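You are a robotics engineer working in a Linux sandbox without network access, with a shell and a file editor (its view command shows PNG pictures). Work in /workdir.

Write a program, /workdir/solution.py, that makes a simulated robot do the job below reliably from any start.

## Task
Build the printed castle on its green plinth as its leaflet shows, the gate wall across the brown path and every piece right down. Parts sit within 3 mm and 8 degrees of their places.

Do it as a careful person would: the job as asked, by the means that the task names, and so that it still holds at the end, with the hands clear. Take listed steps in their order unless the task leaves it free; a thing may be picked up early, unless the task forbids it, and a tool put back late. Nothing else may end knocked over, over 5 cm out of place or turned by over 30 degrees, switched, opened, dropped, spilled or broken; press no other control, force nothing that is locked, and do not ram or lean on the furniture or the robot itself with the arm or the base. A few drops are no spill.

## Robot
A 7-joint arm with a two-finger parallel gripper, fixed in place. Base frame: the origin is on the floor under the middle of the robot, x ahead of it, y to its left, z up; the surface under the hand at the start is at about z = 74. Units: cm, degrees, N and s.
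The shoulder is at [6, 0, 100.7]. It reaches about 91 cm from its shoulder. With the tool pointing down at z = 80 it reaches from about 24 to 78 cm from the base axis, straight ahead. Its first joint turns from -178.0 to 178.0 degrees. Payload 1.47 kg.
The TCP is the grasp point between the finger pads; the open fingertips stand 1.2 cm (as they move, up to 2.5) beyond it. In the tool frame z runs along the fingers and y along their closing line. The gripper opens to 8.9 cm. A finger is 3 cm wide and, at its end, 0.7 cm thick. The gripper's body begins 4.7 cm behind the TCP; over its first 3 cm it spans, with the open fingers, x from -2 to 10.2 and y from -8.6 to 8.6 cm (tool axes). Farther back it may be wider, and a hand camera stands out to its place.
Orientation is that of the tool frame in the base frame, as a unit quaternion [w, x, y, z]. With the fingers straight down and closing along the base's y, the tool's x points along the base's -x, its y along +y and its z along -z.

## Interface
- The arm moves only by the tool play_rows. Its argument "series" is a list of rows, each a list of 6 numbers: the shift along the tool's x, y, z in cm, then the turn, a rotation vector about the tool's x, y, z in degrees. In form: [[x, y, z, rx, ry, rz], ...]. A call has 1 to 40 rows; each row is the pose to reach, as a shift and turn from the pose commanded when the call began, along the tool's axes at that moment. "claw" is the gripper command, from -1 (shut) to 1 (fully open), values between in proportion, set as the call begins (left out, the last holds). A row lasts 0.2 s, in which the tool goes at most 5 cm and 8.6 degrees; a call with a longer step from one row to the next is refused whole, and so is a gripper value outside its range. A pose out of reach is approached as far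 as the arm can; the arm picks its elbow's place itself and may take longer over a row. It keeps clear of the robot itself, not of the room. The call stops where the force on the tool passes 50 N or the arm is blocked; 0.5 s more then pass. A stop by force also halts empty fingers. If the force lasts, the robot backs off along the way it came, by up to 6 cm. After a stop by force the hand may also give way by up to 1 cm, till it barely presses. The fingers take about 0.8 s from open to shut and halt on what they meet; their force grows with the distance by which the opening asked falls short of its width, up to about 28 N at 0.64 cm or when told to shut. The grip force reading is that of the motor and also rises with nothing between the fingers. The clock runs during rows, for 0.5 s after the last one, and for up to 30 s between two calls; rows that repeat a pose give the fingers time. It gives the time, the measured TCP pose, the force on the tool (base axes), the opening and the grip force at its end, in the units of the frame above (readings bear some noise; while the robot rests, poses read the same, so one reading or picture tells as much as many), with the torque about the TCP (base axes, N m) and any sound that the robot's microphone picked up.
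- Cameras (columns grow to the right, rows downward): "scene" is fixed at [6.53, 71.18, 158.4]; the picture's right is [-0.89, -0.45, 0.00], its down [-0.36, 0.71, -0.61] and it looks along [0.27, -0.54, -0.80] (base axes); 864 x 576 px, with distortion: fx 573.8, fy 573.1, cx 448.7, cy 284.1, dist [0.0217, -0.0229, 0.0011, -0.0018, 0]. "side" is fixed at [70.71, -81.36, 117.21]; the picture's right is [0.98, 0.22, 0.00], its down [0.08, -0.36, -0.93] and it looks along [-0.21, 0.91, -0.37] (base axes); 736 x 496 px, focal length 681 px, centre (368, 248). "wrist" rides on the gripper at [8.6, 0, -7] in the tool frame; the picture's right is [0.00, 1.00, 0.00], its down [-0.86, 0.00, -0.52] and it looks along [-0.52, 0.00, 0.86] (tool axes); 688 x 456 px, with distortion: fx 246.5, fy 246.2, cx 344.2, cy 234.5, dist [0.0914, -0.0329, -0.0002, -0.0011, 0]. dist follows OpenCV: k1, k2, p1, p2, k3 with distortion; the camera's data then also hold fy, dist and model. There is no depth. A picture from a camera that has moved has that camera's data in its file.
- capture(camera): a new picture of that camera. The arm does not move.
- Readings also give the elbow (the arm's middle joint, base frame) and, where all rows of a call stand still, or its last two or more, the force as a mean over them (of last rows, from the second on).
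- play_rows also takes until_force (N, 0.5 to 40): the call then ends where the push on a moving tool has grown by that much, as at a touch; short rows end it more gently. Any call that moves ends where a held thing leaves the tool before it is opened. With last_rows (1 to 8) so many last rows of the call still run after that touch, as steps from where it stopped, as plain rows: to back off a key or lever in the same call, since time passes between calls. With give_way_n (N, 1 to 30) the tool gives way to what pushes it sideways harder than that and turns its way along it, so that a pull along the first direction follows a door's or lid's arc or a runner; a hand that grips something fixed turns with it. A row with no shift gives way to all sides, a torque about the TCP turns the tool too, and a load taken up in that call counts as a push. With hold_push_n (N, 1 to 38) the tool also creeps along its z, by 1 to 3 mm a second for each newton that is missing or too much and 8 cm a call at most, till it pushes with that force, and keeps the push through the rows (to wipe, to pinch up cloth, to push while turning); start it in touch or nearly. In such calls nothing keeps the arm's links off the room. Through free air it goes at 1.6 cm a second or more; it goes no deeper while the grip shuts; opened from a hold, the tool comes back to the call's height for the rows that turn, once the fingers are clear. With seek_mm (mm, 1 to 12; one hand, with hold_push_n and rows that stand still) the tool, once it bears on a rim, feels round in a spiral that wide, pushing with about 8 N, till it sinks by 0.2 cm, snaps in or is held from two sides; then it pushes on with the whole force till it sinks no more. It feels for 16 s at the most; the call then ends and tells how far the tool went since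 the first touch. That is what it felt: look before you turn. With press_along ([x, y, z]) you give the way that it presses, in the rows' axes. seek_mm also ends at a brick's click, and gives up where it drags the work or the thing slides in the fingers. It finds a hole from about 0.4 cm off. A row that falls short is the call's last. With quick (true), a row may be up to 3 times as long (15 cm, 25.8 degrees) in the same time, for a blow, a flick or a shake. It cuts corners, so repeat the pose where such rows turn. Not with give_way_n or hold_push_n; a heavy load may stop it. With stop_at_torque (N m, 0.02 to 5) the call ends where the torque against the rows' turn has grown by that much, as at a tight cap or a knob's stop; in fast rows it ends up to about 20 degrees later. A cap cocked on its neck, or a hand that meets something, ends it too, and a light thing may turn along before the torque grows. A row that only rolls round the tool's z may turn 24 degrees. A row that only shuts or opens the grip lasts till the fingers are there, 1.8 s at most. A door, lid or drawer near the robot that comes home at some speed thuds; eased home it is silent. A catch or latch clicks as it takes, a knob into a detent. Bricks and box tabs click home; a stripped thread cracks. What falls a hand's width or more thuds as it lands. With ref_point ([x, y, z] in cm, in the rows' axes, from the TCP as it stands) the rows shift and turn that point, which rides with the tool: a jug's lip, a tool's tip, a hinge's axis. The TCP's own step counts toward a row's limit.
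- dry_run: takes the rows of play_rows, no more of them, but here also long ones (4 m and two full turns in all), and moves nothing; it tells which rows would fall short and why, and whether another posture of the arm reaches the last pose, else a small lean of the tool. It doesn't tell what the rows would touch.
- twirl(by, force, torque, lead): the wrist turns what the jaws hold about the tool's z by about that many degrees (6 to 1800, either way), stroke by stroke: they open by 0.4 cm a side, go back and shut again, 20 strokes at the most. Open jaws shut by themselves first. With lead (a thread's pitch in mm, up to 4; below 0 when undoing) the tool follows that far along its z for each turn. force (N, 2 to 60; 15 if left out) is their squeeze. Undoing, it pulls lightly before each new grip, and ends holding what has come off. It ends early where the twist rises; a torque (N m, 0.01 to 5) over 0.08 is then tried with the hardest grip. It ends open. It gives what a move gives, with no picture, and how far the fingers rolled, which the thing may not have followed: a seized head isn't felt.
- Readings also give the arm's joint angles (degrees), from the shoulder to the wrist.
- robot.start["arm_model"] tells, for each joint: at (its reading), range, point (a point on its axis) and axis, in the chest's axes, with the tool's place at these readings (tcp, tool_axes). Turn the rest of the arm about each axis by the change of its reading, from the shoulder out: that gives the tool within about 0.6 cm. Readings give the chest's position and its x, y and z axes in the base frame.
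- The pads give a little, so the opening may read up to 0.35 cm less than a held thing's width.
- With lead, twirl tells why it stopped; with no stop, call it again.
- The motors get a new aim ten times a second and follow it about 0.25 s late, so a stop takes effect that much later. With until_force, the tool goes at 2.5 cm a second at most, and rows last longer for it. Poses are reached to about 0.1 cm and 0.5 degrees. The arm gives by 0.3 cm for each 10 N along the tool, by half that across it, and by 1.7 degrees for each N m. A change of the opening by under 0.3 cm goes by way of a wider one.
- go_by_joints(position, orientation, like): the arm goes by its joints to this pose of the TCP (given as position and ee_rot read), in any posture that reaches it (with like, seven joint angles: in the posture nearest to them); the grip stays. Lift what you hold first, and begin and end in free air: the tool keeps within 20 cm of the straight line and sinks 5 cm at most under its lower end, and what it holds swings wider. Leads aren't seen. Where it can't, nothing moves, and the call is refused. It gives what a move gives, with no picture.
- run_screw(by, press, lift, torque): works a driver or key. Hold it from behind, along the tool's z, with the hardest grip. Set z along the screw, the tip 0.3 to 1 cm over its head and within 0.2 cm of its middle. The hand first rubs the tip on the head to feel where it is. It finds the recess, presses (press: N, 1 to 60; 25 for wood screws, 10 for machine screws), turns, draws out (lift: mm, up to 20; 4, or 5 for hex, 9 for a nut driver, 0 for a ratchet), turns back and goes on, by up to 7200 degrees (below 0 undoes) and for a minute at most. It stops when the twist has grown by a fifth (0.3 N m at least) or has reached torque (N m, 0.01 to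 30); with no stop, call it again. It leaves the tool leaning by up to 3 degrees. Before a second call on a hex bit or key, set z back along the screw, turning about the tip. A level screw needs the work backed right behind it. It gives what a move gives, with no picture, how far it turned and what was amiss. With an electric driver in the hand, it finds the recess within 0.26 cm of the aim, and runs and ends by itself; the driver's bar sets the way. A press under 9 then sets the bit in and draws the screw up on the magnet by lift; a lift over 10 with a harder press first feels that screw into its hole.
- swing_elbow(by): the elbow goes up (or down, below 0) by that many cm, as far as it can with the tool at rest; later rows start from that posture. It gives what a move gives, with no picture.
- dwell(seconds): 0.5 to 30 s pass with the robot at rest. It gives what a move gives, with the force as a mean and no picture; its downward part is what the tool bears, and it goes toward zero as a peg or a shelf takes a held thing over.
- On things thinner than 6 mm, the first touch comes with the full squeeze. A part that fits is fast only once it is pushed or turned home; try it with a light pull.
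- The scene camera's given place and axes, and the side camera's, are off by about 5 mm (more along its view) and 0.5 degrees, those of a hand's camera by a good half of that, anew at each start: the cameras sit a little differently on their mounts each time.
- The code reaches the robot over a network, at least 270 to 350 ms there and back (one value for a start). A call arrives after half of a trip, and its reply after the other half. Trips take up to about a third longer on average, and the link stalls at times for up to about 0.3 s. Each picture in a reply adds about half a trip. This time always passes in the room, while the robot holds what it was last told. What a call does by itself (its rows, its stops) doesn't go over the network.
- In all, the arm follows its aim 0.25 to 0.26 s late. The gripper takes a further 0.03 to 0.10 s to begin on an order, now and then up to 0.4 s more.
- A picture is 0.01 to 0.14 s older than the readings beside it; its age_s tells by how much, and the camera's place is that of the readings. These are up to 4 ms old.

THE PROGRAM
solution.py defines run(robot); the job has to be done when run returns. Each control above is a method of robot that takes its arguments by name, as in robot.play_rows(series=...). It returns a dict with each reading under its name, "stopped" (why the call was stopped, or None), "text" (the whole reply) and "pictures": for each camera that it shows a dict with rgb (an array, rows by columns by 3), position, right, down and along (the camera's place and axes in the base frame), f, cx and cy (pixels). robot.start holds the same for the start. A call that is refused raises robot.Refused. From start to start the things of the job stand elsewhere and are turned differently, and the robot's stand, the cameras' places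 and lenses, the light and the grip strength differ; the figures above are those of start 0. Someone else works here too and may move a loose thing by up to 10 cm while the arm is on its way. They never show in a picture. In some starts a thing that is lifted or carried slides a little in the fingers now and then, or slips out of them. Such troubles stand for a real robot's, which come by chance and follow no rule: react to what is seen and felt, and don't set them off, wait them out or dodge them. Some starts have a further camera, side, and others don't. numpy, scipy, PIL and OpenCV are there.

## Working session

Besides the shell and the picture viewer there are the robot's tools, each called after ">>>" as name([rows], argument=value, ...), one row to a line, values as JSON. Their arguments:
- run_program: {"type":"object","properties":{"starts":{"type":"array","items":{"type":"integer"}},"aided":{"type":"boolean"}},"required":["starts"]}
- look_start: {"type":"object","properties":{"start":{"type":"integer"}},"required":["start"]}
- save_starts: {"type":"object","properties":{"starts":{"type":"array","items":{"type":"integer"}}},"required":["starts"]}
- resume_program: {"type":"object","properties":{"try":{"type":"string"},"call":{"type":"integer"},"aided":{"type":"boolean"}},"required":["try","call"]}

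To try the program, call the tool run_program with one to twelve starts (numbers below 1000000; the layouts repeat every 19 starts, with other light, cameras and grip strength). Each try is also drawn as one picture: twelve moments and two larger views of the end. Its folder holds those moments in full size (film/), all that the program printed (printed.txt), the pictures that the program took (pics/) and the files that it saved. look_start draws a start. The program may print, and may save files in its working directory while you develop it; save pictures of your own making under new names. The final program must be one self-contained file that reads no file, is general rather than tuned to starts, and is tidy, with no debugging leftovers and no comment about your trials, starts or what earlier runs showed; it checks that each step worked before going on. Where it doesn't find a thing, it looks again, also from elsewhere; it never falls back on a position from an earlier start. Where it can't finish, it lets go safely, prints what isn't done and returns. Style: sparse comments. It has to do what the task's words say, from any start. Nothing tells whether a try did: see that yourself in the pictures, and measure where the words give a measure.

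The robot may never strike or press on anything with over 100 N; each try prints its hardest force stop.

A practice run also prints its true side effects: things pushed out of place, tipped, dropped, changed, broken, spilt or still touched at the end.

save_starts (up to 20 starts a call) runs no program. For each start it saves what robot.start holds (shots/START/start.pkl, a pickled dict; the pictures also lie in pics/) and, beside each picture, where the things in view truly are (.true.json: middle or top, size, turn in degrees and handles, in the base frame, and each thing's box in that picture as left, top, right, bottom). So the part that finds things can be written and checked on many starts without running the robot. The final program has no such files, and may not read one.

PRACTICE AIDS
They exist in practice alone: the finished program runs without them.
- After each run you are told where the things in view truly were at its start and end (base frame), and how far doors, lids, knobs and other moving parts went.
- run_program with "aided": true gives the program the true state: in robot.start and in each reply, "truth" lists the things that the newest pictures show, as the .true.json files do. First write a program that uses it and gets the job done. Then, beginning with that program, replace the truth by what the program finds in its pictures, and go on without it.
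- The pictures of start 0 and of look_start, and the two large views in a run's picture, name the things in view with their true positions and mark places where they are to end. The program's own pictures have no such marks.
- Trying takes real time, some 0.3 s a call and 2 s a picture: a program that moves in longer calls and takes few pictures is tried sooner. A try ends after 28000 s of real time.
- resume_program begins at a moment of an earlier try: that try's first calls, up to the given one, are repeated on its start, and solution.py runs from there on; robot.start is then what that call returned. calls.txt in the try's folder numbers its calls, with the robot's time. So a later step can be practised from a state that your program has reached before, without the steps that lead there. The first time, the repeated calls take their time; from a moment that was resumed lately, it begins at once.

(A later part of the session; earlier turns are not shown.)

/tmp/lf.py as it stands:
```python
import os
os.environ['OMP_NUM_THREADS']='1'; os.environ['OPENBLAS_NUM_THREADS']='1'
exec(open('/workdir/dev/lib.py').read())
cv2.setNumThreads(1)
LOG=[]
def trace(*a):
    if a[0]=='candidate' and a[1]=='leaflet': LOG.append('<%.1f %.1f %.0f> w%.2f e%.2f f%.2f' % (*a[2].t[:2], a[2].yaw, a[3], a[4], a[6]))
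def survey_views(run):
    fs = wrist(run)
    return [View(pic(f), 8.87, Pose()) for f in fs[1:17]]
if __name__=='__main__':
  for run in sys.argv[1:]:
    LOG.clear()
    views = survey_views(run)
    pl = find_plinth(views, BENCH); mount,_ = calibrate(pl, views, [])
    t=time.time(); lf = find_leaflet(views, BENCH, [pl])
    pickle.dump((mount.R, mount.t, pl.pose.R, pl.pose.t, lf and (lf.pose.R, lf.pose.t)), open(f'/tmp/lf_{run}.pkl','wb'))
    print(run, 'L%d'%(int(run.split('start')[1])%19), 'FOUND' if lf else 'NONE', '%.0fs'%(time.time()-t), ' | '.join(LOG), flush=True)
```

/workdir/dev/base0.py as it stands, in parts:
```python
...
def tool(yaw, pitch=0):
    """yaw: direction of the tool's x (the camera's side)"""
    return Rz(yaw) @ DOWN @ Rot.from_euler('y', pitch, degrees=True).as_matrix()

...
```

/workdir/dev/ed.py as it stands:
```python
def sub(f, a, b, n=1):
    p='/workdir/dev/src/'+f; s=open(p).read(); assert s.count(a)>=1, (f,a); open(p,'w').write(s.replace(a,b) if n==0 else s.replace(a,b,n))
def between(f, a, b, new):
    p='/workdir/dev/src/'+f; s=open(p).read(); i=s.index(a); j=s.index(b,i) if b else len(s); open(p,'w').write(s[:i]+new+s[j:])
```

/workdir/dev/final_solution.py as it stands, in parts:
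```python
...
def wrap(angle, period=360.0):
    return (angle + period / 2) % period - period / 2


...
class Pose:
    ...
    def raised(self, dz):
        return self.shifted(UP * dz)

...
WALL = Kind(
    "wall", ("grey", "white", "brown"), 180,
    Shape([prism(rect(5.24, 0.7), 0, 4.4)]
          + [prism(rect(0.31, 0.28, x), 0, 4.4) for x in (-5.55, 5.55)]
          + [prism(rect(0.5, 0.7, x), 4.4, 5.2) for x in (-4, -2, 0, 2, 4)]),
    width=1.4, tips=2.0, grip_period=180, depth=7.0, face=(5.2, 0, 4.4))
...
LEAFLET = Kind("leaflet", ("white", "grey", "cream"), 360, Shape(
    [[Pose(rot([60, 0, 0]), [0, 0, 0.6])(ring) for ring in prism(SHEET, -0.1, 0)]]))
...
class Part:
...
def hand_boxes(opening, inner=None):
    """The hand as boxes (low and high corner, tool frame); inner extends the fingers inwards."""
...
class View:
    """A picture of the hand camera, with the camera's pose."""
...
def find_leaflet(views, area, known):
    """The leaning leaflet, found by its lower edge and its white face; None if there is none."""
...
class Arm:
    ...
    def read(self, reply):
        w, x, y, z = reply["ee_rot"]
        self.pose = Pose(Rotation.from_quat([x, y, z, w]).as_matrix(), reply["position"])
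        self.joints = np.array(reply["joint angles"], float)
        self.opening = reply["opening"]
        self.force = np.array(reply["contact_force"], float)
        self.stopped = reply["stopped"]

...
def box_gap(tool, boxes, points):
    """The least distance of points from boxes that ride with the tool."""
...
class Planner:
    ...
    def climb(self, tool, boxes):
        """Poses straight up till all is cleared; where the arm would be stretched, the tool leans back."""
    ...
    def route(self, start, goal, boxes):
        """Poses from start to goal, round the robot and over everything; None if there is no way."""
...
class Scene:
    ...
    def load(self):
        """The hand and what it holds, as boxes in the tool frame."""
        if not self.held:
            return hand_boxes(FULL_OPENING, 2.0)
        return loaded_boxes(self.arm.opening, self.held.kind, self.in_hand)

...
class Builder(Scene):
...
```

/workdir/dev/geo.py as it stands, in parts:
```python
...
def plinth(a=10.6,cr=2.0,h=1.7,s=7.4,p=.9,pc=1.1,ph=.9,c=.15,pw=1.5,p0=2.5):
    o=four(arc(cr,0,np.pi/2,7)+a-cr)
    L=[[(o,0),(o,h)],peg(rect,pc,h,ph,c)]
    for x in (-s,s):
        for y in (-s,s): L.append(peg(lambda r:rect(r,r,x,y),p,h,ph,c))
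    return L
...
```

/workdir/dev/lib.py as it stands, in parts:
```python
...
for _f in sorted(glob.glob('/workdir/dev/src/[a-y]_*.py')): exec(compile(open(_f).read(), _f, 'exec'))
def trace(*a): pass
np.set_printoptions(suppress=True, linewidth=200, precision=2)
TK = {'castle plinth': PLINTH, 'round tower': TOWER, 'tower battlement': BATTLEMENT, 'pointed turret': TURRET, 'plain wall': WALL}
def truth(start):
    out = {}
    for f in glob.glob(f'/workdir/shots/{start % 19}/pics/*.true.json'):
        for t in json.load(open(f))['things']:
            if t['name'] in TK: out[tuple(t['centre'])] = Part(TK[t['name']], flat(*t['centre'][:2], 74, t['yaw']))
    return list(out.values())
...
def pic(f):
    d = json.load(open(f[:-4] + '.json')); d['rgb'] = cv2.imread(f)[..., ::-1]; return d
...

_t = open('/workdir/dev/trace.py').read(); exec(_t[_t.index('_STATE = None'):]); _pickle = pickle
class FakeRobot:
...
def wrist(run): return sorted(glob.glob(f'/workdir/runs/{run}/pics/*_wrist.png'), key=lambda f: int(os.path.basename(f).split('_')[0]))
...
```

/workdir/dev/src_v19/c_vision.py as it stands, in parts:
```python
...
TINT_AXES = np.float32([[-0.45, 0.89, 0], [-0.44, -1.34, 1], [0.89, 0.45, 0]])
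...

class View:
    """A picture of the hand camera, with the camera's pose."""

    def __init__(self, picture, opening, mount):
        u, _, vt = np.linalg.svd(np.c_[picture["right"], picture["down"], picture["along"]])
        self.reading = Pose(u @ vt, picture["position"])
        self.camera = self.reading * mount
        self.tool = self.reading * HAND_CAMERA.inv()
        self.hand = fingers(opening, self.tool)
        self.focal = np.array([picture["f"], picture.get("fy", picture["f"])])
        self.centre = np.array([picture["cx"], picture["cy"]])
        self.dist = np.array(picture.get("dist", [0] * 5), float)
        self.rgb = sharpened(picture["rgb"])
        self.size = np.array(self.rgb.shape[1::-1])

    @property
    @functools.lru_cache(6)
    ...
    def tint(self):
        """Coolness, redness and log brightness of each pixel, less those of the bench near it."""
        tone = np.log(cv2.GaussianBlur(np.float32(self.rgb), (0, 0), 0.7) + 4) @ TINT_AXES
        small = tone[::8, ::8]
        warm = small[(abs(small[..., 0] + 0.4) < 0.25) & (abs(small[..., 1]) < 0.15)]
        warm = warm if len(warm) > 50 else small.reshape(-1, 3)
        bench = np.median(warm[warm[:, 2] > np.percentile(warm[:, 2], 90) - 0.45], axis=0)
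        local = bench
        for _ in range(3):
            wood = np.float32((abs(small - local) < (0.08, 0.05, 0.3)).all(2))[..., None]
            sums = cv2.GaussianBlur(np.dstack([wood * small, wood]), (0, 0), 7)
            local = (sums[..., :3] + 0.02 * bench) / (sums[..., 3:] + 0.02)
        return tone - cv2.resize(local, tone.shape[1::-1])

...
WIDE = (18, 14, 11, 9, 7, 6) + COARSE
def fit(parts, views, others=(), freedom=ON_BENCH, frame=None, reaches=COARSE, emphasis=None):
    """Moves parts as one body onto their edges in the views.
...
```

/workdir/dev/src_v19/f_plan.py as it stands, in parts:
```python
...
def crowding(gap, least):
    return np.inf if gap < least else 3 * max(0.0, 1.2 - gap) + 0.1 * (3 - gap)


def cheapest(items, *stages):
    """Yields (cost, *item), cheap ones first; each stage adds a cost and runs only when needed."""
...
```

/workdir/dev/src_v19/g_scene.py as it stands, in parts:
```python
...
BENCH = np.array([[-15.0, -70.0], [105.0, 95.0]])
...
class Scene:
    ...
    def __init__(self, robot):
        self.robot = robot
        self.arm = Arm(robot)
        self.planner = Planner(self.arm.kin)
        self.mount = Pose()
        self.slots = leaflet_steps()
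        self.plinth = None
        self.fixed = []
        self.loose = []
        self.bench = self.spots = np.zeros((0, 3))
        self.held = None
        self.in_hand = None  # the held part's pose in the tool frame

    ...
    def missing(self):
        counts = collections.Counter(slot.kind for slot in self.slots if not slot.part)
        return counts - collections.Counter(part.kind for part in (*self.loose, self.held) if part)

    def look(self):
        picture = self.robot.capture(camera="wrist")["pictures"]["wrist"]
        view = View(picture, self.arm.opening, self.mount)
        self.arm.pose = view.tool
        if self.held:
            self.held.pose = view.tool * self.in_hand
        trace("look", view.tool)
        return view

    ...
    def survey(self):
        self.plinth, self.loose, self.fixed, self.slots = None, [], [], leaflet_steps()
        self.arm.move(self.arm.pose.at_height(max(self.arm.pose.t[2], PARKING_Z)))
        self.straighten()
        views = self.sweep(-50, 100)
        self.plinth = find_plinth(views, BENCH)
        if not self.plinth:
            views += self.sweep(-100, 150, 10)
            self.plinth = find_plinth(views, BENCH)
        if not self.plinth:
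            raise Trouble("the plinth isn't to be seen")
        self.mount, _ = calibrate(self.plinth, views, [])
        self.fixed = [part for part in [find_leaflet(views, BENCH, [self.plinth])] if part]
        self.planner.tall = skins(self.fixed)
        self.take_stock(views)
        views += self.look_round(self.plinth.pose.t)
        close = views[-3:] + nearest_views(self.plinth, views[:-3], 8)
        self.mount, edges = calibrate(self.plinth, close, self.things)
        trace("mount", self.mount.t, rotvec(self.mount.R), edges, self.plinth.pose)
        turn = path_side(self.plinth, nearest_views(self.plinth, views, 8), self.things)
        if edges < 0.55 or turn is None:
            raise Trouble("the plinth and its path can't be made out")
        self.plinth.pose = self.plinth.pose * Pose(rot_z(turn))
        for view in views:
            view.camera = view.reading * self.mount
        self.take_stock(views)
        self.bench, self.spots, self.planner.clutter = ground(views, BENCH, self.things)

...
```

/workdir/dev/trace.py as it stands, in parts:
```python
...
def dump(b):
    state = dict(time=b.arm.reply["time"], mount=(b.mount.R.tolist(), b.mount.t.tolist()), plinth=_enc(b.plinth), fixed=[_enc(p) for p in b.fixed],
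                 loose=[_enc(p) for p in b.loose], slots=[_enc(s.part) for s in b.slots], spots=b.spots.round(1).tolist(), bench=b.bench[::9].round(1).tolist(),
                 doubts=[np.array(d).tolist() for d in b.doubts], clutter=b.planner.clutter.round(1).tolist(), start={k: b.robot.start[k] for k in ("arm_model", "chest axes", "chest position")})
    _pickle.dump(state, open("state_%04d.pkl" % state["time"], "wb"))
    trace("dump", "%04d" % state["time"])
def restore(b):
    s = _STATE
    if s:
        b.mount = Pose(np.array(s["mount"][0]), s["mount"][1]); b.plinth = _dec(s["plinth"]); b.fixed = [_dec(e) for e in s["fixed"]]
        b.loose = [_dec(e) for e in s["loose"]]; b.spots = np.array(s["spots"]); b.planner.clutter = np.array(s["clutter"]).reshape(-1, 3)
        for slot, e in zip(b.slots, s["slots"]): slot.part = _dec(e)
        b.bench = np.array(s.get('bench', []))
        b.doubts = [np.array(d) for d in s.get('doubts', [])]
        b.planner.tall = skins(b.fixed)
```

View /workdir/v/m1.png

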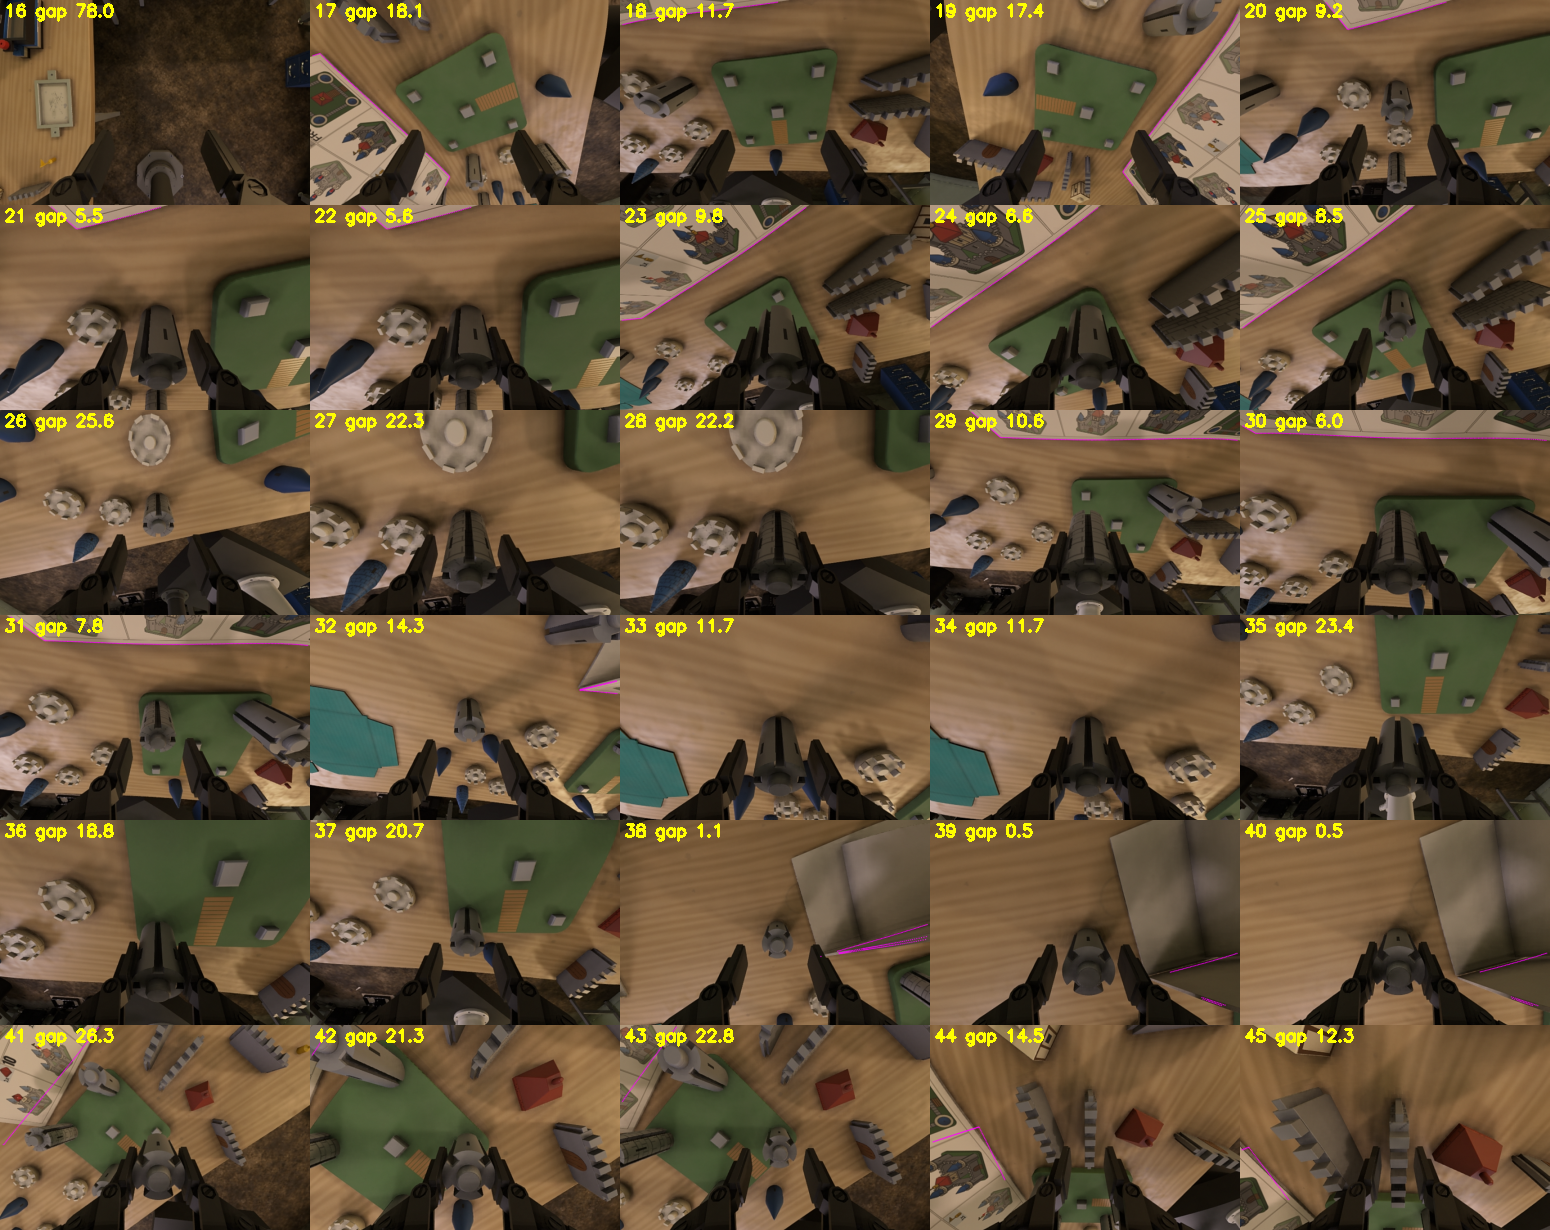

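```bash
cd /workdir && python3 - <<'E'
exec(open('/tmp/lf.py').read().split("if __name__")[0])
lf = pickle.load(open('/tmp/lf_042_start502.pkl','rb'))[4]
leaf=Part(LEAFLET,Pose(*lf)); fs=wrist('045_start616')
a,c=(View(pic(fs[n]),8.87,Pose()).tool for n in (40,41))
b=Builder(FakeRobot(616)); boxes=hand_boxes(4.4)
b.planner.peaks=[np.array([41.1,34.5,83.4])]
r=b.planner.route(b.planner.climb(a,boxes)[-1], c, boxes)
print([round(box_gap(p,boxes,leaf.skin),1) for p in r])
E
cat > /tmp/bc2.py <<'E'
exec(open('/workdir/dev/lib.py').read())
D=pickle.load(open('/tmp/bc.pkl','rb'))
def old(small):
    warm = small[(abs(small[..., 0] + 0.4) < 0.25) & (abs(small[..., 1]) < 0.15)]
    warm = warm if len(warm) > 50 else small.reshape(-1, 3)
    return np.median(warm[warm[:, 2] > np.percentile(warm[:, 2], 90) - 0.45], axis=0)
def report(f, verbose=True):
    tot=n=0
    for run,S in D.items():
        E=np.array([f(np.float32(s)) for _,s in S]); O=np.array([old(np.float32(s)) for _,s in S]); m=np.median(O,0)
        bad=(abs(E[:,0]-m[0])>0.1)|(abs(E[:,1]-m[1])>0.06); tot+=bad.sum(); n+=len(bad)
        if verbose: print(run, m, 'sd', np.median(abs(E-m),0), 'bad', bad.sum(), '/', len(bad), [(int(i), round(float(E[i,0]-m[0]),2)) for i in np.nonzero(bad)[0]][:8])
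    print(tot,n)
if __name__=='__main__': report(old)
E
python3 /tmp/bc2.py
```

```text
[0.1, 0.6, 0.4, 2.0, 3.0, 3.0, 3.0, 3.0, 3.0, 3.0, 3.0, 3.0, 3.0, 3.0, 3.0, 3.0]
036_start415 [-0.38  0.01  4.81] sd [0.02 0.01 0.04] bad 0 / 42 []
037_start1034 [-0.3  -0.02  4.84] sd [0.01 0.01 0.05] bad 0 / 47 []
037_start1040 [-0.3   0.02  4.75] sd [0.01 0.   0.05] bad 0 / 47 []
037_start1042 [-0.33  0.03  4.96] sd [0.01 0.   0.05] bad 0 / 47 []
037_start1052 [-0.3  -0.01  5.11] sd [0.01 0.   0.05] bad 0 / 49 []
037_start1055 [-0.3  -0.01  5.  ] sd [0.01 0.   0.04] bad 0 / 47 []
037_start1060 [-0.35  0.02  5.04] sd [0.02 0.01 0.05] bad 0 / 47 []
037_start1068 [-0.3   0.02  4.99] sd [0.01 0.   0.05] bad 0 / 49 []
037_start1077 [-0.33  0.02  4.69] sd [0.02 0.   0.07] bad 0 / 48 []
037_start416 [-0.3   0.01  5.01] sd [0.01 0.   0.05] bad 0 / 47 []
037_start440 [-0.33  0.01  5.01] sd [0.01 0.   0.05] bad 0 / 48 []
037_start441 [-0.38  0.03  5.02] sd [0.01 0.   0.06] bad 0 / 93 []
037_start442 [-0.37  0.    4.87] sd [0.01 0.   0.05] bad 0 / 57 []
038_start412 [-0.37  0.04  4.77] sd [0.01 0.01 0.05] bad 0 / 47 []
038_start441 [-0.38  0.03  4.98] sd [0.01 0.   0.04] bad 0 / 56 []
038_start443 [-0.34  0.    4.97] sd [0.02 0.   0.04] bad 0 / 46 []
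038_start444 [-0.36  0.03  5.03] sd [0.01 0.   0.03] bad 0 / 51 []
038_start445 [-0.34  0.01  4.8 ] sd [0.01 0.   0.05] bad 1 / 46 [(29, 0.12)]
038_start446 [-0.32  0.01  4.89] sd [0.01 0.   0.04] bad 0 / 47 []
038_start447 [-0.25 -0.01  5.17] sd [0.01 0.   0.05] bad 0 / 51 []
038_start448 [-0.38  0.01  4.89] sd [0.01 0.   0.04] bad 0 / 47 []
038_start449 [-0.29 -0.    4.89] sd [0.02 0.01 0.05] bad 0 / 52 []
038_start450 [-0.46  0.03  4.77] sd [0.02 0.   0.05] bad 1 / 58 [(27, 0.25)]
038_start451 [-0.35  0.    4.83] sd [0.02 0.   0.05] bad 0 / 47 []
038_start452 [-0.25 -0.01  5.1 ] sd [0.01 0.   0.04] bad 0 / 46 []
039_start452 [-0.27 -0.    4.99] sd [0.01 0.   0.03] bad 0 / 37 []
040_start500 [-0.25 -0.01  5.12] sd [0.01 0.   0.04] bad 0 / 47 []
040_start501 [-0.4   0.06  5.12] sd [0.01 0.01 0.04] bad 0 / 48 []
040_start502 [-0.38  0.01  4.74] sd [0.01 0.   0.05] bad 1 / 45 [(29, 0.12)]
040_start503 [-0.28 -0.02  5.06] sd [0.01 0.01 0.04] bad 0 / 47 []
040_start504 [-0.32 -0.    4.95] sd [0.01 0.   0.04] bad 0 / 56 []
040_start505 [-0.29 -0.01  5.09] sd [0.01 0.01 0.04] bad 0 / 46 []
040_start506 [-0.32  0.    5.03] sd [0.01 0.   0.04] bad 0 / 52 []
040_start507 [-0.47  0.05  4.7 ] sd [0.01 0.   0.05] bad 0 / 48 []
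040_start508 [-0.36  0.01  4.78] sd [0.01 0.   0.05] bad 0 / 46 []
040_start509 [-0.28 -0.04  4.97] sd [0.02 0.   0.06] bad 0 / 46 []
040_start510 [-0.27 -0.02  4.99] sd [0.02 0.   0.05] bad 0 / 45 []
040_start511 [-0.31 -0.01  5.11] sd [0.02 0.   0.04] bad 0 / 46 []
041_start512 [-0.37 -0.02  4.87] sd [0.01 0.   0.05] bad 0 / 47 []
041_start513 [-0.36 -0.01  5.06] sd [0.01 0.   0.05] bad 0 / 48 []
041_start514 [-0.37 -0.01  5.26] sd [0.01 0.   0.04] bad 0 / 54 []
041_start515 [-0.32 -0.02  4.95] sd [0.01 0.   0.04] bad 0 / 49 []
041_start516 [-0.36  0.03  4.98] sd [0.01 0.   0.04] bad 0 / 46 []
041_start517 [-0.35 -0.01  4.97] sd [0.01 0.   0.07] bad 0 / 32 []
041_start518 [-0.33  0.02  5.05] sd [0.01 0.   0.05] bad 0 / 47 []
041_start519 [-0.41 -0.    5.01] sd [0.02 0.   0.05] bad 0 / 47 []
041_start520 [-0.17 -0.14  5.02] sd [0.   0.   0.04] bad 0 / 48 []
041_start521 [-0.29  0.02  4.89] sd [0.01 0.   0.05] bad 0 / 52 []
041_start522 [-0.29 -0.02  5.14] sd [0.01 0.   0.04] bad 0 / 58 []
041_start523 [-0.35 -0.02  4.93] sd [0.01 0.   0.05] bad 0 / 49 []
042_start500 [-0.26 -0.01  5.11] sd [0.02 0.01 0.04] bad 0 / 35 []
042_start502 [-0.41  0.    4.72] sd [0.02 0.01 0.04] bad 0 / 36 []
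042_start505 [-0.3  -0.01  5.08] sd [0.02 0.   0.03] bad 0 / 37 []
043_start503 [-0.29 -0.02  5.03] sd [0.01 0.   0.04] bad 0 / 32 []
043_start507 [-0.48  0.04  4.68] sd [0.02 0.   0.06] bad 0 / 34 []
044_start517 [-0.36 -0.01  4.93] sd [0.02 0.   0.06] bad 0 / 52 []
044_start601 [-0.31 -0.01  5.02] sd [0.02 0.   0.05] bad 0 / 52 []
044_start602 [-0.4   0.03  4.74] sd [0.01 0.   0.04] bad 0 / 61 []
044_start603 [-0.37 -0.01  4.86] sd [0.02 0.01 0.04] bad 0 / 49 []
044_start604 [-0.25  0.01  4.98] sd [0.01 0.   0.03] bad 0 / 45 []
044_start605 [-0.32  0.02  4.99] sd [0.01 0.   0.04] bad 0 / 46 []
044_start606 [-0.38  0.    4.86] sd [0.01 0.01 0.05] bad 0 / 46 []
044_start607 [-0.31 -0.04  5.11] sd [0.01 0.   0.04] bad 0 / 62 []
044_start608 [-0.29 -0.01  5.01] sd [0.01 0.   0.05] bad 0 / 49 []
044_start609 [-0.38  0.01  4.98] sd [0.01 0.   0.04] bad 0 / 49 []
045_start610 [-0.29  0.01  4.94] sd [0.02 0.   0.04] bad 0 / 51 []
045_start611 [-0.43  0.    4.81] sd [0.01 0.   0.04] bad 3 / 58 [(11, 0.15), (12, 0.16), (13, 0.13)]
045_start612 [-0.27 -0.    5.27] sd [0.02 0.   0.05] bad 0 / 51 []
045_start613 [-0.27 -0.    5.1 ] sd [0.01 0.   0.03] bad 0 / 46 []
045_start614 [-0.32  0.    4.89] sd [0.02 0.   0.06] bad 0 / 50 []
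045_start615 [-0.33  0.03  4.88] sd [0.02 0.   0.05] bad 0 / 49 []
045_start616 [-0.45  0.05  4.68] sd [0.04 0.01 0.04] bad 2 / 37 [(9, 0.17), (10, 0.13)]
045_start617 [-0.32 -0.03  5.16] sd [0.01 0.01 0.04] bad 0 / 45 []
045_start618 [-0.38  0.02  5.26] sd [0.01 0.   0.03] bad 0 / 47 []
045_start619 [-0.26 -0.03  5.08] sd [0.01 0.   0.03] bad 0 / 48 []
045_start620 [-0.4   0.    4.89] sd [0.01 0.   0.04] bad 0 / 48 []
045_start621 [-0.34 -0.03  4.96] sd [0.01 0.   0.04] bad 0 / 46 []
8 3709
```

```bash
cd /workdir && cat > /tmp/bc3.py <<'E'
exec(open('/tmp/bc2.py').read().split("if __name__")[0])
def bench_hue(tones):
    tones=np.vstack(tones); tones=tones[tones[:,2]>np.percentile(tones[:,2],80)-0.45]
    counts,cool,red=np.histogram2d(tones[:,0],tones[:,1],(np.arange(-0.9,0.3,0.01),np.arange(-0.4,0.4,0.01)))
    S=ndimage.gaussian_filter(counts,(3,2)); i,j=np.unravel_index(S.argmax(),S.shape)
    S2=S.copy(); S2[max(i-12,0):i+12,max(j-7,0):j+7]=0
    return np.array([cool[i],red[j]])+.005, S2.max()/S.max()
for run,S in D.items():
    h,second=bench_hue([np.float32(s).reshape(-1,3) for _,s in S[:16]])
    O=np.array([old(np.float32(s)) for _,s in S]); m=np.median(O,0)
    E=[];N=[]
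    for _,s in S:
        s=np.float32(s); w=s[(abs(s[...,:2]-h)<(0.12,0.08)).all(2)]; N.append(len(w))
        E.append(np.median(w[w[:,2]>np.percentile(w[:,2],90)-0.45],axis=0))
    d=np.array(E)-O
    print(run,h,m[:2],'second %.2f'%second,'minN',min(N),'maxdiff',abs(d).max(0),'med',np.median(abs(d),0))
E
python3 /tmp/bc3.py
```

```text
036_start415 [-0.39  0.01] [-0.38  0.01] second 0.14 minN 1316 maxdiff [0.03 0.   0.05] med [0.01 0.   0.  ]
037_start1034 [-0.32 -0.02] [-0.3  -0.02] second 0.39 minN 1133 maxdiff [0.01 0.   0.02] med [0.   0.   0.01]
037_start1040 [-0.32  0.02] [-0.3   0.02] second 0.29 minN 1443 maxdiff [0.01 0.   0.02] med [0. 0. 0.]
037_start1042 [-0.32  0.04] [-0.33  0.03] second 0.40 minN 2096 maxdiff [0.01 0.   0.03] med [0. 0. 0.]
037_start1052 [-0.31 -0.  ] [-0.3  -0.01] second 0.31 minN 2138 maxdiff [0.01 0.   0.09] med [0. 0. 0.]
037_start1055 [-0.31 -0.  ] [-0.3  -0.01] second 0.34 minN 2202 maxdiff [0.02 0.   0.01] med [0. 0. 0.]
037_start1060 [-0.37  0.02] [-0.35  0.02] second 0.38 minN 1741 maxdiff [0.02 0.   0.02] med [0.01 0.   0.  ]
037_start1068 [-0.31  0.03] [-0.3   0.02] second 0.28 minN 2113 maxdiff [0.01 0.   0.02] med [0. 0. 0.]
037_start1077 [-0.37  0.01] [-0.33  0.02] second 0.33 minN 1391 maxdiff [0.03 0.01 0.05] med [0.01 0.   0.01]
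037_start416 [-0.3   0.02] [-0.3   0.01] second 0.36 minN 1273 maxdiff [0.01 0.   0.01] med [0. 0. 0.]
037_start440 [-0.34  0.01] [-0.33  0.01] second 0.46 minN 1516 maxdiff [0.09 0.02 0.02] med [0. 0. 0.]
037_start441 [-0.4   0.03] [-0.38  0.03] second 0.26 minN 1960 maxdiff [0.04 0.01 0.07] med [0.01 0.   0.01]
037_start442 [-0.38  0.01] [-0.37  0.  ] second 0.38 minN 1471 maxdiff [0.02 0.01 0.02] med [0.01 0.   0.  ]
038_start412 [-0.38  0.04] [-0.37  0.04] second 0.29 minN 2095 maxdiff [0.01 0.01 0.04] med [0. 0. 0.]
038_start441 [-0.4   0.03] [-0.38  0.03] second 0.26 minN 1965 maxdiff [0.04 0.   0.09] med [0.01 0.   0.01]
038_start443 [-0.35  0.01] [-0.34  0.  ] second 0.36 minN 1789 maxdiff [0.02 0.   0.02] med [0. 0. 0.]
038_start444 [-0.37  0.04] [-0.36  0.03] second 0.29 minN 1913 maxdiff [0.01 0.   0.06] med [0. 0. 0.]
038_start445 [-0.37  0.01] [-0.34  0.01] second 0.38 minN 1182 maxdiff [0.2  0.02 0.16] med [0.   0.   0.01]
038_start446 [-0.33  0.01] [-0.32  0.01] second 0.29 minN 1961 maxdiff [0.01 0.   0.03] med [0. 0. 0.]
038_start447 [-0.26 -0.  ] [-0.25 -0.01] second 0.38 minN 2321 maxdiff [0.   0.   0.01] med [0. 0. 0.]
038_start448 [-0.39  0.01] [-0.38  0.01] second 0.25 minN 1901 maxdiff [0.04 0.   0.01] med [0. 0. 0.]
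038_start449 [-0.29 -0.  ] [-0.29 -0.  ] second 0.29 minN 1764 maxdiff [0.01 0.   0.05] med [0. 0. 0.]
038_start450 [-0.49  0.03] [-0.46  0.03] second 0.32 minN 1237 maxdiff [0.27 0.01 0.25] med [0.01 0.   0.01]
038_start451 [-0.37  0.01] [-0.35  0.  ] second 0.28 minN 1264 maxdiff [0.03 0.01 0.05] med [0.01 0.   0.  ]
038_start452 [-0.25 -0.01] [-0.25 -0.01] second 0.42 minN 2190 maxdiff [0.   0.   0.01] med [0. 0. 0.]
039_start452 [-0.27 -0.  ] [-0.27 -0.  ] second 0.07 minN 2118 maxdiff [0. 0. 0.] med [0. 0. 0.]
040_start500 [-0.26 -0.01] [-0.25 -0.01] second 0.51 minN 1649 maxdiff [0.   0.   0.01] med [0. 0. 0.]
040_start501 [-0.39  0.05] [-0.4   0.06] second 0.33 minN 1908 maxdiff [0.06 0.02 0.16] med [0.01 0.   0.  ]
040_start502 [-0.41  0.01] [-0.38  0.01] second 0.41 minN 1572 maxdiff [0.21 0.03 0.2 ] med [0.01 0.   0.01]
040_start503 [-0.28 -0.02] [-0.28 -0.02] second 0.41 minN 2114 maxdiff [0.01 0.   0.01] med [0. 0. 0.]
040_start504 [-0.34 -0.  ] [-0.32 -0.  ] second 0.30 minN 2037 maxdiff [0.01 0.   0.02] med [0. 0. 0.]
040_start505 [-0.3  -0.01] [-0.29 -0.01] second 0.36 minN 1957 maxdiff [0.01 0.   0.02] med [0. 0. 0.]
040_start506 [-0.33  0.01] [-0.32  0.  ] second 0.27 minN 1703 maxdiff [0.01 0.   0.02] med [0. 0. 0.]
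040_start507 [-0.5   0.05] [-0.47  0.05] second 0.31 minN 1264 maxdiff [0.06 0.01 0.08] med [0.01 0.   0.01]
040_start508 [-0.39  0.01] [-0.36  0.01] second 0.29 minN 1688 maxdiff [0.02 0.   0.04] med [0.01 0.   0.01]
040_start509 [-0.3  -0.03] [-0.28 -0.04] second 0.46 minN 1412 maxdiff [0.01 0.   0.02] med [0. 0. 0.]
040_start510 [-0.28 -0.01] [-0.27 -0.02] second 0.49 minN 2015 maxdiff [0.01 0.   0.01] med [0. 0. 0.]
040_start511 [-0.32 -0.01] [-0.31 -0.01] second 0.37 minN 1776 maxdiff [0.01 0.   0.04] med [0. 0. 0.]
041_start512 [-0.38 -0.02] [-0.37 -0.02] second 0.27 minN 1659 maxdiff [0.02 0.   0.02] med [0. 0. 0.]
041_start513 [-0.38 -0.01] [-0.36 -0.01] second 0.29 minN 1966 maxdiff [0.02 0.   0.01] med [0. 0. 0.]
041_start514 [-0.38 -0.01] [-0.37 -0.01] second 0.28 minN 1966 maxdiff [0.02 0.01 0.02] med [0.01 0.   0.  ]
041_start515 [-0.32 -0.01] [-0.32 -0.02] second 0.35 minN 2056 maxdiff [0.01 0.   0.02] med [0. 0. 0.]
041_start516 [-0.37  0.04] [-0.36  0.03] second 0.52 minN 1624 maxdiff [0.1  0.02 0.03] med [0.01 0.   0.  ]
041_start517 [-0.36 -0.  ] [-0.35 -0.01] second 0.27 minN 1953 maxdiff [0.02 0.   0.07] med [0.01 0.   0.01]
041_start518 [-0.34  0.03] [-0.33  0.02] second 0.40 minN 1609 maxdiff [0.02 0.   0.02] med [0.01 0.   0.  ]
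041_start519 [-0.44 -0.  ] [-0.41 -0.  ] second 0.31 minN 1382 maxdiff [0.08 0.   0.08] med [0.01 0.   0.02]
041_start520 [-0.12 -0.16] [-0.17 -0.14] second 0.37 minN 1809 maxdiff [0.1  0.04 0.87] med [0.05 0.02 0.17]
041_start521 [-0.31  0.02] [-0.29  0.02] second 0.41 minN 1270 maxdiff [0.04 0.01 0.07] med [0. 0. 0.]
041_start522 [-0.3  -0.02] [-0.29 -0.02] second 0.34 minN 1781 maxdiff [0.02 0.   0.05] med [0. 0. 0.]
041_start523 [-0.37 -0.01] [-0.35 -0.02] second 0.25 minN 1735 maxdiff [0.02 0.   0.02] med [0.01 0.   0.  ]
042_start500 [-0.26 -0.01] [-0.26 -0.01] second 0.51 minN 1816 maxdiff [0.01 0.01 0.02] med [0. 0. 0.]
042_start502 [-0.41  0.01] [-0.41  0.  ] second 0.41 minN 1561 maxdiff [0.05 0.01 0.04] med [0.01 0.   0.01]
042_start505 [-0.29 -0.01] [-0.3  -0.01] second 0.36 minN 1675 maxdiff [0.01 0.01 0.02] med [0. 0. 0.]
043_start503 [-0.28 -0.02] [-0.29 -0.02] second 0.41 minN 2393 maxdiff [0.01 0.   0.02] med [0. 0. 0.]
043_start507 [-0.5   0.05] [-0.48  0.04] second 0.31 minN 1776 maxdiff [0.06 0.   0.08] med [0.01 0.   0.01]
044_start517 [-0.37 -0.  ] [-0.36 -0.01] second 0.29 minN 1787 maxdiff [0.02 0.   0.05] med [0.01 0.   0.  ]
044_start601 [-0.33 -0.  ] [-0.31 -0.01] second 0.35 minN 1804 maxdiff [0.02 0.   0.03] med [0.01 0.   0.  ]
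044_start602 [-0.43  0.03] [-0.4   0.03] second 0.29 minN 1457 maxdiff [0.03 0.   0.06] med [0.01 0.   0.01]
044_start603 [-0.39 -0.01] [-0.37 -0.01] second 0.28 minN 1269 maxdiff [0.02 0.   0.08] med [0.01 0.   0.01]
044_start604 [-0.25  0.01] [-0.25  0.01] second 0.37 minN 1516 maxdiff [0.01 0.   0.02] med [0. 0. 0.]
044_start605 [-0.33  0.02] [-0.32  0.02] second 0.42 minN 2093 maxdiff [0.02 0.   0.03] med [0. 0. 0.]
044_start606 [-0.39  0.01] [-0.38  0.  ] second 0.31 minN 1368 maxdiff [0.03 0.01 0.02] med [0.01 0.   0.  ]
044_start607 [-0.3  -0.03] [-0.31 -0.04] second 0.42 minN 2203 maxdiff [0.02 0.   0.01] med [0. 0. 0.]
044_start608 [-0.3 -0. ] [-0.29 -0.01] second 0.36 minN 1760 maxdiff [0.01 0.   0.01] med [0. 0. 0.]
044_start609 [-0.4   0.02] [-0.38  0.01] second 0.38 minN 2241 maxdiff [0.04 0.   0.03] med [0.01 0.   0.01]
045_start610 [-0.29  0.02] [-0.29  0.01] second 0.44 minN 1840 maxdiff [0.01 0.   0.02] med [0. 0. 0.]
045_start611 [-0.45 -0.  ] [-0.43  0.  ] second 0.48 minN 1465 maxdiff [0.19 0.01 0.11] med [0.01 0.   0.01]
045_start612 [-0.27 -0.  ] [-0.27 -0.  ] second 0.37 minN 2163 maxdiff [0.01 0.01 0.04] med [0. 0. 0.]
045_start613 [-0.28 -0.  ] [-0.27 -0.  ] second 0.47 minN 1602 maxdiff [0.   0.   0.01] med [0. 0. 0.]
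045_start614 [-0.33 -0.  ] [-0.32  0.  ] second 0.33 minN 1430 maxdiff [0.02 0.   0.04] med [0. 0. 0.]
045_start615 [-0.34  0.03] [-0.33  0.03] second 0.25 minN 1935 maxdiff [0.01 0.   0.02] med [0. 0. 0.]
045_start616 [-0.52  0.05] [-0.45  0.05] second 0.46 minN 1665 maxdiff [0.19 0.01 0.23] med [0.02 0.   0.04]
045_start617 [-0.34 -0.03] [-0.32 -0.03] second 0.33 minN 2060 maxdiff [0.01 0.   0.03] med [0. 0. 0.]
045_start618 [-0.4   0.03] [-0.38  0.02] second 0.20 minN 1266 maxdiff [0.05 0.01 0.03] med [0.01 0.   0.01]
045_start619 [-0.26 -0.03] [-0.26 -0.03] second 0.35 minN 1237 maxdiff [0.   0.   0.02] med [0. 0. 0.]
045_start620 [-0.42 -0.  ] [-0.4  0. ] second 0.23 minN 1876 maxdiff [0.03 0.   0.02] med [0.01 0.   0.01]
045_start621 [-0.36 -0.03] [-0.34 -0.03] second 0.29 minN 1497 maxdiff [0.01 0.   0.04] med [0.   0.   0.01]
```

```bash
cd /workdir && python3 - <<'E'
exec(open('dev/ed.py').read())
sub('c_vision.py', '''class View:
    """A picture of the hand camera, with the camera's pose."""

    def __init__(self, picture, opening, mount):
''', '''def log_tones(rgb):
    """Coolness, redness and log brightness of each pixel."""
    return np.log(cv2.GaussianBlur(np.float32(rgb), (0, 0), 0.7) + 4) @ TINT_AXES


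def bench_hue(views):
    """The bench's coolness and redness: the commonest among the bright pixels of views all over it."""
    tones = np.vstack([log_tones(view.rgb)[::8, ::8].reshape(-1, 3) for view in views])
    bright = tones[tones[:, 2] > np.percentile(tones[:, 2], 80) - 0.45]
    levels = np.arange(-1, 1, 0.01)
    counts = ndimage.gaussian_filter(np.histogram2d(*bright.T[:2], levels - 0.005)[0], (3, 2))
    return levels[list(np.unravel_index(counts.argmax(), counts.shape))]


class View:
    """A picture of the hand camera, with the camera's pose."""

    def __init__(self, picture, opening, mount, hue):
''')
sub('c_vision.py', '''        self.size = np.array(self.rgb.shape[1::-1])
''', '''        self.size = np.array(self.rgb.shape[1::-1])
        self.hue = hue
''')
between('c_vision.py', '''        """Coolness, redness and log brightness of each pixel, less those''', '''        bench = np.median(warm''', '''        """The log tones of each pixel, less those of the bench near it."""
        tone = log_tones(self.rgb)
        small = tone[::8, ::8]
        warm = small[(abs(small[..., :2] - self.hue) < (0.12, 0.08)).all(2)]
        warm = warm if len(warm) > 50 else small.reshape(-1, 3)
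''')
sub('g_scene.py', '''        self.mount = Pose()
''', '''        self.mount = Pose()
        self.hue = None
''')
sub('g_scene.py', 'View(picture, self.arm.opening, self.mount)', 'View(picture, self.arm.opening, self.mount, self.hue)')
sub('g_scene.py', '''        views = self.sweep(-50, 100)
        self.plinth = find_plinth''', '''        views = self.sweep(-50, 100) or [self.look()]
        self.hue = bench_hue(views)
        for view in views:
            view.hue = self.hue
        self.plinth = find_plinth''')
sub('g_scene.py', '''        self.fixed = [part for part in [find_leaflet(views, BENCH, [self.plinth])] if part]
''', '''        leaflet = find_leaflet(views, BENCH, [self.plinth])
        if not leaflet:
            views += self.sweep(-50, 100, 8)
            leaflet = find_leaflet(views, BENCH, [self.plinth])
        self.fixed = [leaflet] if leaflet else []
''')
sub('f_plan.py', '''            return np.inf
        cost += 2 * max(0, 0.8 - box_gap(tool, boxes, self.clutter))''', '''            return np.inf
        if any(box_gap(tool.raised(height), boxes, self.tall) < 0.3 for height in range(2, 13, 2)):
            return np.inf  # under the leaning leaflet
        cost += 2 * max(0, 0.8 - box_gap(tool, boxes, self.clutter))''')
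t=open('dev/trace.py').read()
t=t.replace('state = dict(time=','state = dict(hue=None if b.hue is None else b.hue.tolist(), time=').replace("        b.bench = np.array(s.get('bench', []))","        b.hue = np.array(s.get('hue') or (-0.35, 0.0))\n        b.bench = np.array(s.get('bench', []))")
open('dev/trace.py','w').write(t)
l=open('dev/lib.py').read()
l=l.replace("def trace(*a): pass\n","def trace(*a): pass\nView.__init__.__defaults__ = (np.array([-0.35, 0.0]),)\n",1)
open('dev/lib.py','w').write(l)
E
diff -r dev/src dev/src_v19 | grep -c '^[<>]'
cat > /tmp/sv.py <<'E'
import os
os.environ['OMP_NUM_THREADS']='1'; os.environ['OPENBLAS_NUM_THREADS']='1'
exec(open('/workdir/dev/lib.py').read())
cv2.setNumThreads(1)
LOG=[]
def trace(*a):
    if a[0]=='candidate' and a[1]=='leaflet': LOG.append('<%.1f %.1f %.0f> w%.2f e%.2f f%.2f' % (*a[2].t[:2], a[2].yaw, a[3], a[4], a[6]))
for run in sys.argv[1:]:
    LOG.clear(); fs=wrist(run); s=int(run.split('start')[1])
    class Off(Builder):
        def sweep(self, *a): return [View(pic(f), 8.87, self.mount, self.hue) for f in fs[1:17]]
        def look_round(self, *a, **k): return [View(pic(f), 8.87, self.mount, self.hue) for f in fs[17:20]]
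        def straighten(self): pass
    b = Off(FakeRobot(s)); b.arm.move = lambda *a, **k: None
    try: b.survey()
    except Trouble as e: print(run,'TROUBLE',e); continue
    err=max(min([np.linalg.norm((p.pose.t-q.pose.t)[:2]) for q in b.things if q.kind is p.kind]+[99]) for p in truth(s))
    doors=sorted(round(float(p.door),2) for p in b.loose if p.kind is WALL)
    moved=''
    if b.fixed:
        lf=Part(LEAFLET,b.fixed[0].pose); V=[View(pic(f),8.87,b.mount,b.hue) for f in fs[-4:]]
        _,e,n=fit([lf],V,[b.plinth],(3,3,0,0,0,15),reaches=WIDE)
        moved='end: shift %.2f turn %.1f e%.2f n%d'%(np.linalg.norm(lf.pose.t-b.fixed[0].pose.t), wrap(lf.pose.yaw-b.fixed[0].pose.yaw), e, n)
    b.arm.reply={'time':0}; os.makedirs(f'/tmp/st/{run}',exist_ok=True); os.chdir(f'/tmp/st/{run}'); dump(b)
    print(run,'L%d'%(s%19),b.hue,'miss',[k.name for k in b.missing()],'err %.2f'%err,doors,'yaw %.0f'%b.plinth.pose.yaw,len(b.spots),' | '.join(LOG),moved,flush=True)
E
time (ls runs | grep -E '^04[45]_|041_start520|040_start507|038_start450' | xargs -P 2 -n 13 python3 /tmp/sv.py | sort -k2,2V)
```

```text
39
044_start608 L0 [-0.31  0.  ] miss [] err 0.22 [-0.3, -0.23, -0.16, 0.35] yaw -45 947 <73.8 30.1 -34> w0.23 e0.89 f0.90 end: shift 0.05 turn -0.1 e0.92 n569
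044_start609 L1 [-0.4   0.01] miss [] err 0.24 [-0.31, -0.24, -0.22, 0.46] yaw -90 1066 <79.2 -7.7 -93> w0.23 e0.90 f0.89 end: shift 0.20 turn -0.0 e0.90 n399
045_start610 L2 [-0.3   0.01] miss [] err 0.15 [-0.33, -0.2, -0.17, 0.48] yaw -44 989 <65.0 36.0 -43> w0.29 e0.92 f0.90 end: shift 0.03 turn -0.1 e0.87 n589
045_start611 L3 [-0.45  0.  ] miss [] err 0.13 [-0.36, -0.14, -0.09, 0.36] yaw -93 983 <62.0 5.3 -87> w0.40 e0.74 f0.91 end: shift 0.28 turn -0.7 e0.93 n416
044_start517 L4 [-0.38 -0.01] miss [] err 0.14 [-0.29, -0.28, -0.25, 0.34] yaw -45 893 <77.9 42.2 -46> w0.15 e0.91 f0.92 end: shift 0.13 turn 0.0 e0.93 n432
045_start612 L4 [-0.27 -0.01] miss [] err 0.14 [-0.25, -0.23, -0.2, 0.4] yaw -45 893 <77.9 42.0 -46> w0.15 e0.93 f0.92 end: shift 0.11 turn -0.1 e0.87 n424
045_start613 L5 [-0.29  0.  ] miss [] err 0.10 [-0.27, -0.27, -0.23, 0.3] yaw -90 985 <76.4 0.3 -85> w0.26 e0.92 f0.90 end: shift 0.06 turn 0.1 e0.93 n464
045_start614 L6 [-0.33  0.  ] miss [] err 0.24 [-0.2, -0.18, -0.1, 0.45] yaw -90 953 <77.1 10.9 -84> w0.23 e0.89 f0.89 end: shift 0.11 turn -0.1 e0.93 n438
041_start520 L7 [-0.12 -0.16] miss [] err 0.20 [-0.17, -0.16, -0.08, 0.41] yaw -45 1013 <74.5 43.1 -42> w0.17 e0.93 f0.90 end: shift 0.12 turn -0.2 e0.82 n469
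045_start615 L7 [-0.35  0.02] miss [] err 0.19 [-0.2, -0.15, -0.11, 0.42] yaw -45 1015 <74.6 43.1 -42> w0.17 e0.96 f0.91 end: shift 0.09 turn -0.0 e0.95 n482
045_start616 L8 [-0.53  0.04] miss [] err 0.19 [-0.38, -0.25, -0.22, 0.5] yaw -39 965 <51.0 48.4 -39> w0.32 e0.91 f0.90 end: shift 0.00 turn 0.0 e0.00 n0
045_start617 L9 [-0.34 -0.03] miss [] err 0.20 [-0.27, -0.24, -0.23, 0.42] yaw -45 1000 <67.5 45.8 -42> w0.20 e0.95 f0.91 end: shift 0.14 turn -0.2 e0.88 n402
045_start618 L10 [-0.41  0.02] miss [] err 0.19 [-0.28, -0.21, -0.21, 0.38] yaw -45 973 <68.4 43.9 -41> w0.20 e0.97 f0.89 end: shift 0.10 turn -0.1 e0.92 n400
045_start619 L11 [-0.27 -0.04] miss [] err 0.22 [-0.25, -0.2, -0.16, 0.41] yaw -41 958 <68.1 40.6 -47> w0.21 e0.92 f0.89 end: shift 0.10 turn -0.1 e0.91 n518
044_start601 L12 [-0.33 -0.01] miss [] err 0.14 [-0.26, -0.25, -0.16, 0.5] yaw -45 987 <76.6 37.1 -48> w0.18 e0.94 f0.92 end: shift 0.07 turn -0.0 e0.93 n408
045_start620 L12 [-0.42  0.  ] miss [] err 0.20 [-0.28, -0.27, -0.2, 0.47] yaw -45 987 <76.8 37.1 -48> w0.17 e0.95 f0.90 end: shift 0.08 turn -0.1 e0.89 n405
038_start450 L13 [-0.49  0.03] miss [] err 0.20 [-0.37, -0.26, -0.19, 0.45] yaw -42 1022 <53.0 50.6 -47> w0.27 e0.94 f0.89 end: shift 0.05 turn 0.1 e0.92 n493
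040_start507 L13 [-0.5   0.04] miss [] err 0.22 [-0.36, -0.32, -0.19, 0.44] yaw -42 1019 <53.1 50.9 -46> w0.27 e0.91 f0.88 end: shift 0.08 turn -0.1 e0.94 n498
044_start602 L13 [-0.43  0.03] miss [] err 0.20 [-0.38, -0.27, -0.18, 0.48] yaw -42 1021 <53.2 50.8 -46> w0.26 e0.91 f0.89 end: shift 0.10 turn 0.0 e0.97 n504
045_start621 L13 [-0.36 -0.03] miss [] err 0.25 [-0.37, -0.25, -0.14, 0.44] yaw -42 1019 <53.0 50.8 -46> w0.26 e0.91 f0.89 end: shift 0.05 turn -0.1 e0.91 n508
044_start603 L14 [-0.39 -0.01] miss [] err 0.26 [-0.33, -0.18, -0.18, 0.42] yaw 135 899 <66.9 44.3 -49> w0.21 e0.91 f0.90 end: shift 0.21 turn 0.1 e0.79 n296
044_start604 L15 [-0.26  0.01] miss [] err 0.21 [-0.28, -0.2, -0.19, 0.46] yaw -46 957 <70.1 33.1 -44> w0.24 e0.88 f0.89 end: shift 0.08 turn 0.0 e0.90 n585
044_start605 L16 [-0.33  0.02] miss [] err 0.12 [-0.28, -0.22, -0.21, 0.38] yaw -49 968 <66.1 36.2 -49> w0.26 e0.94 f0.88 end: shift 0.02 turn -0.0 e0.92 n548
044_start606 L17 [-0.4  0. ] miss [] err 0.15 [-0.25, -0.19, -0.19, 0.4] yaw -45 961 <74.0 30.4 -44> w0.22 e0.90 f0.89 end: shift 0.02 turn -0.1 e0.91 n554
044_start607 L18 [-0.31 -0.04] miss [] err 0.21 [-0.22, -0.15, 0.03, 0.44] yaw -40 1010 <64.0 41.9 -43> w0.23 e0.93 f0.88 end: shift 0.03 turn -0.1 e0.80 n508
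real	4m21.112s
user	8m0.844s
sys	0m1.802s
```

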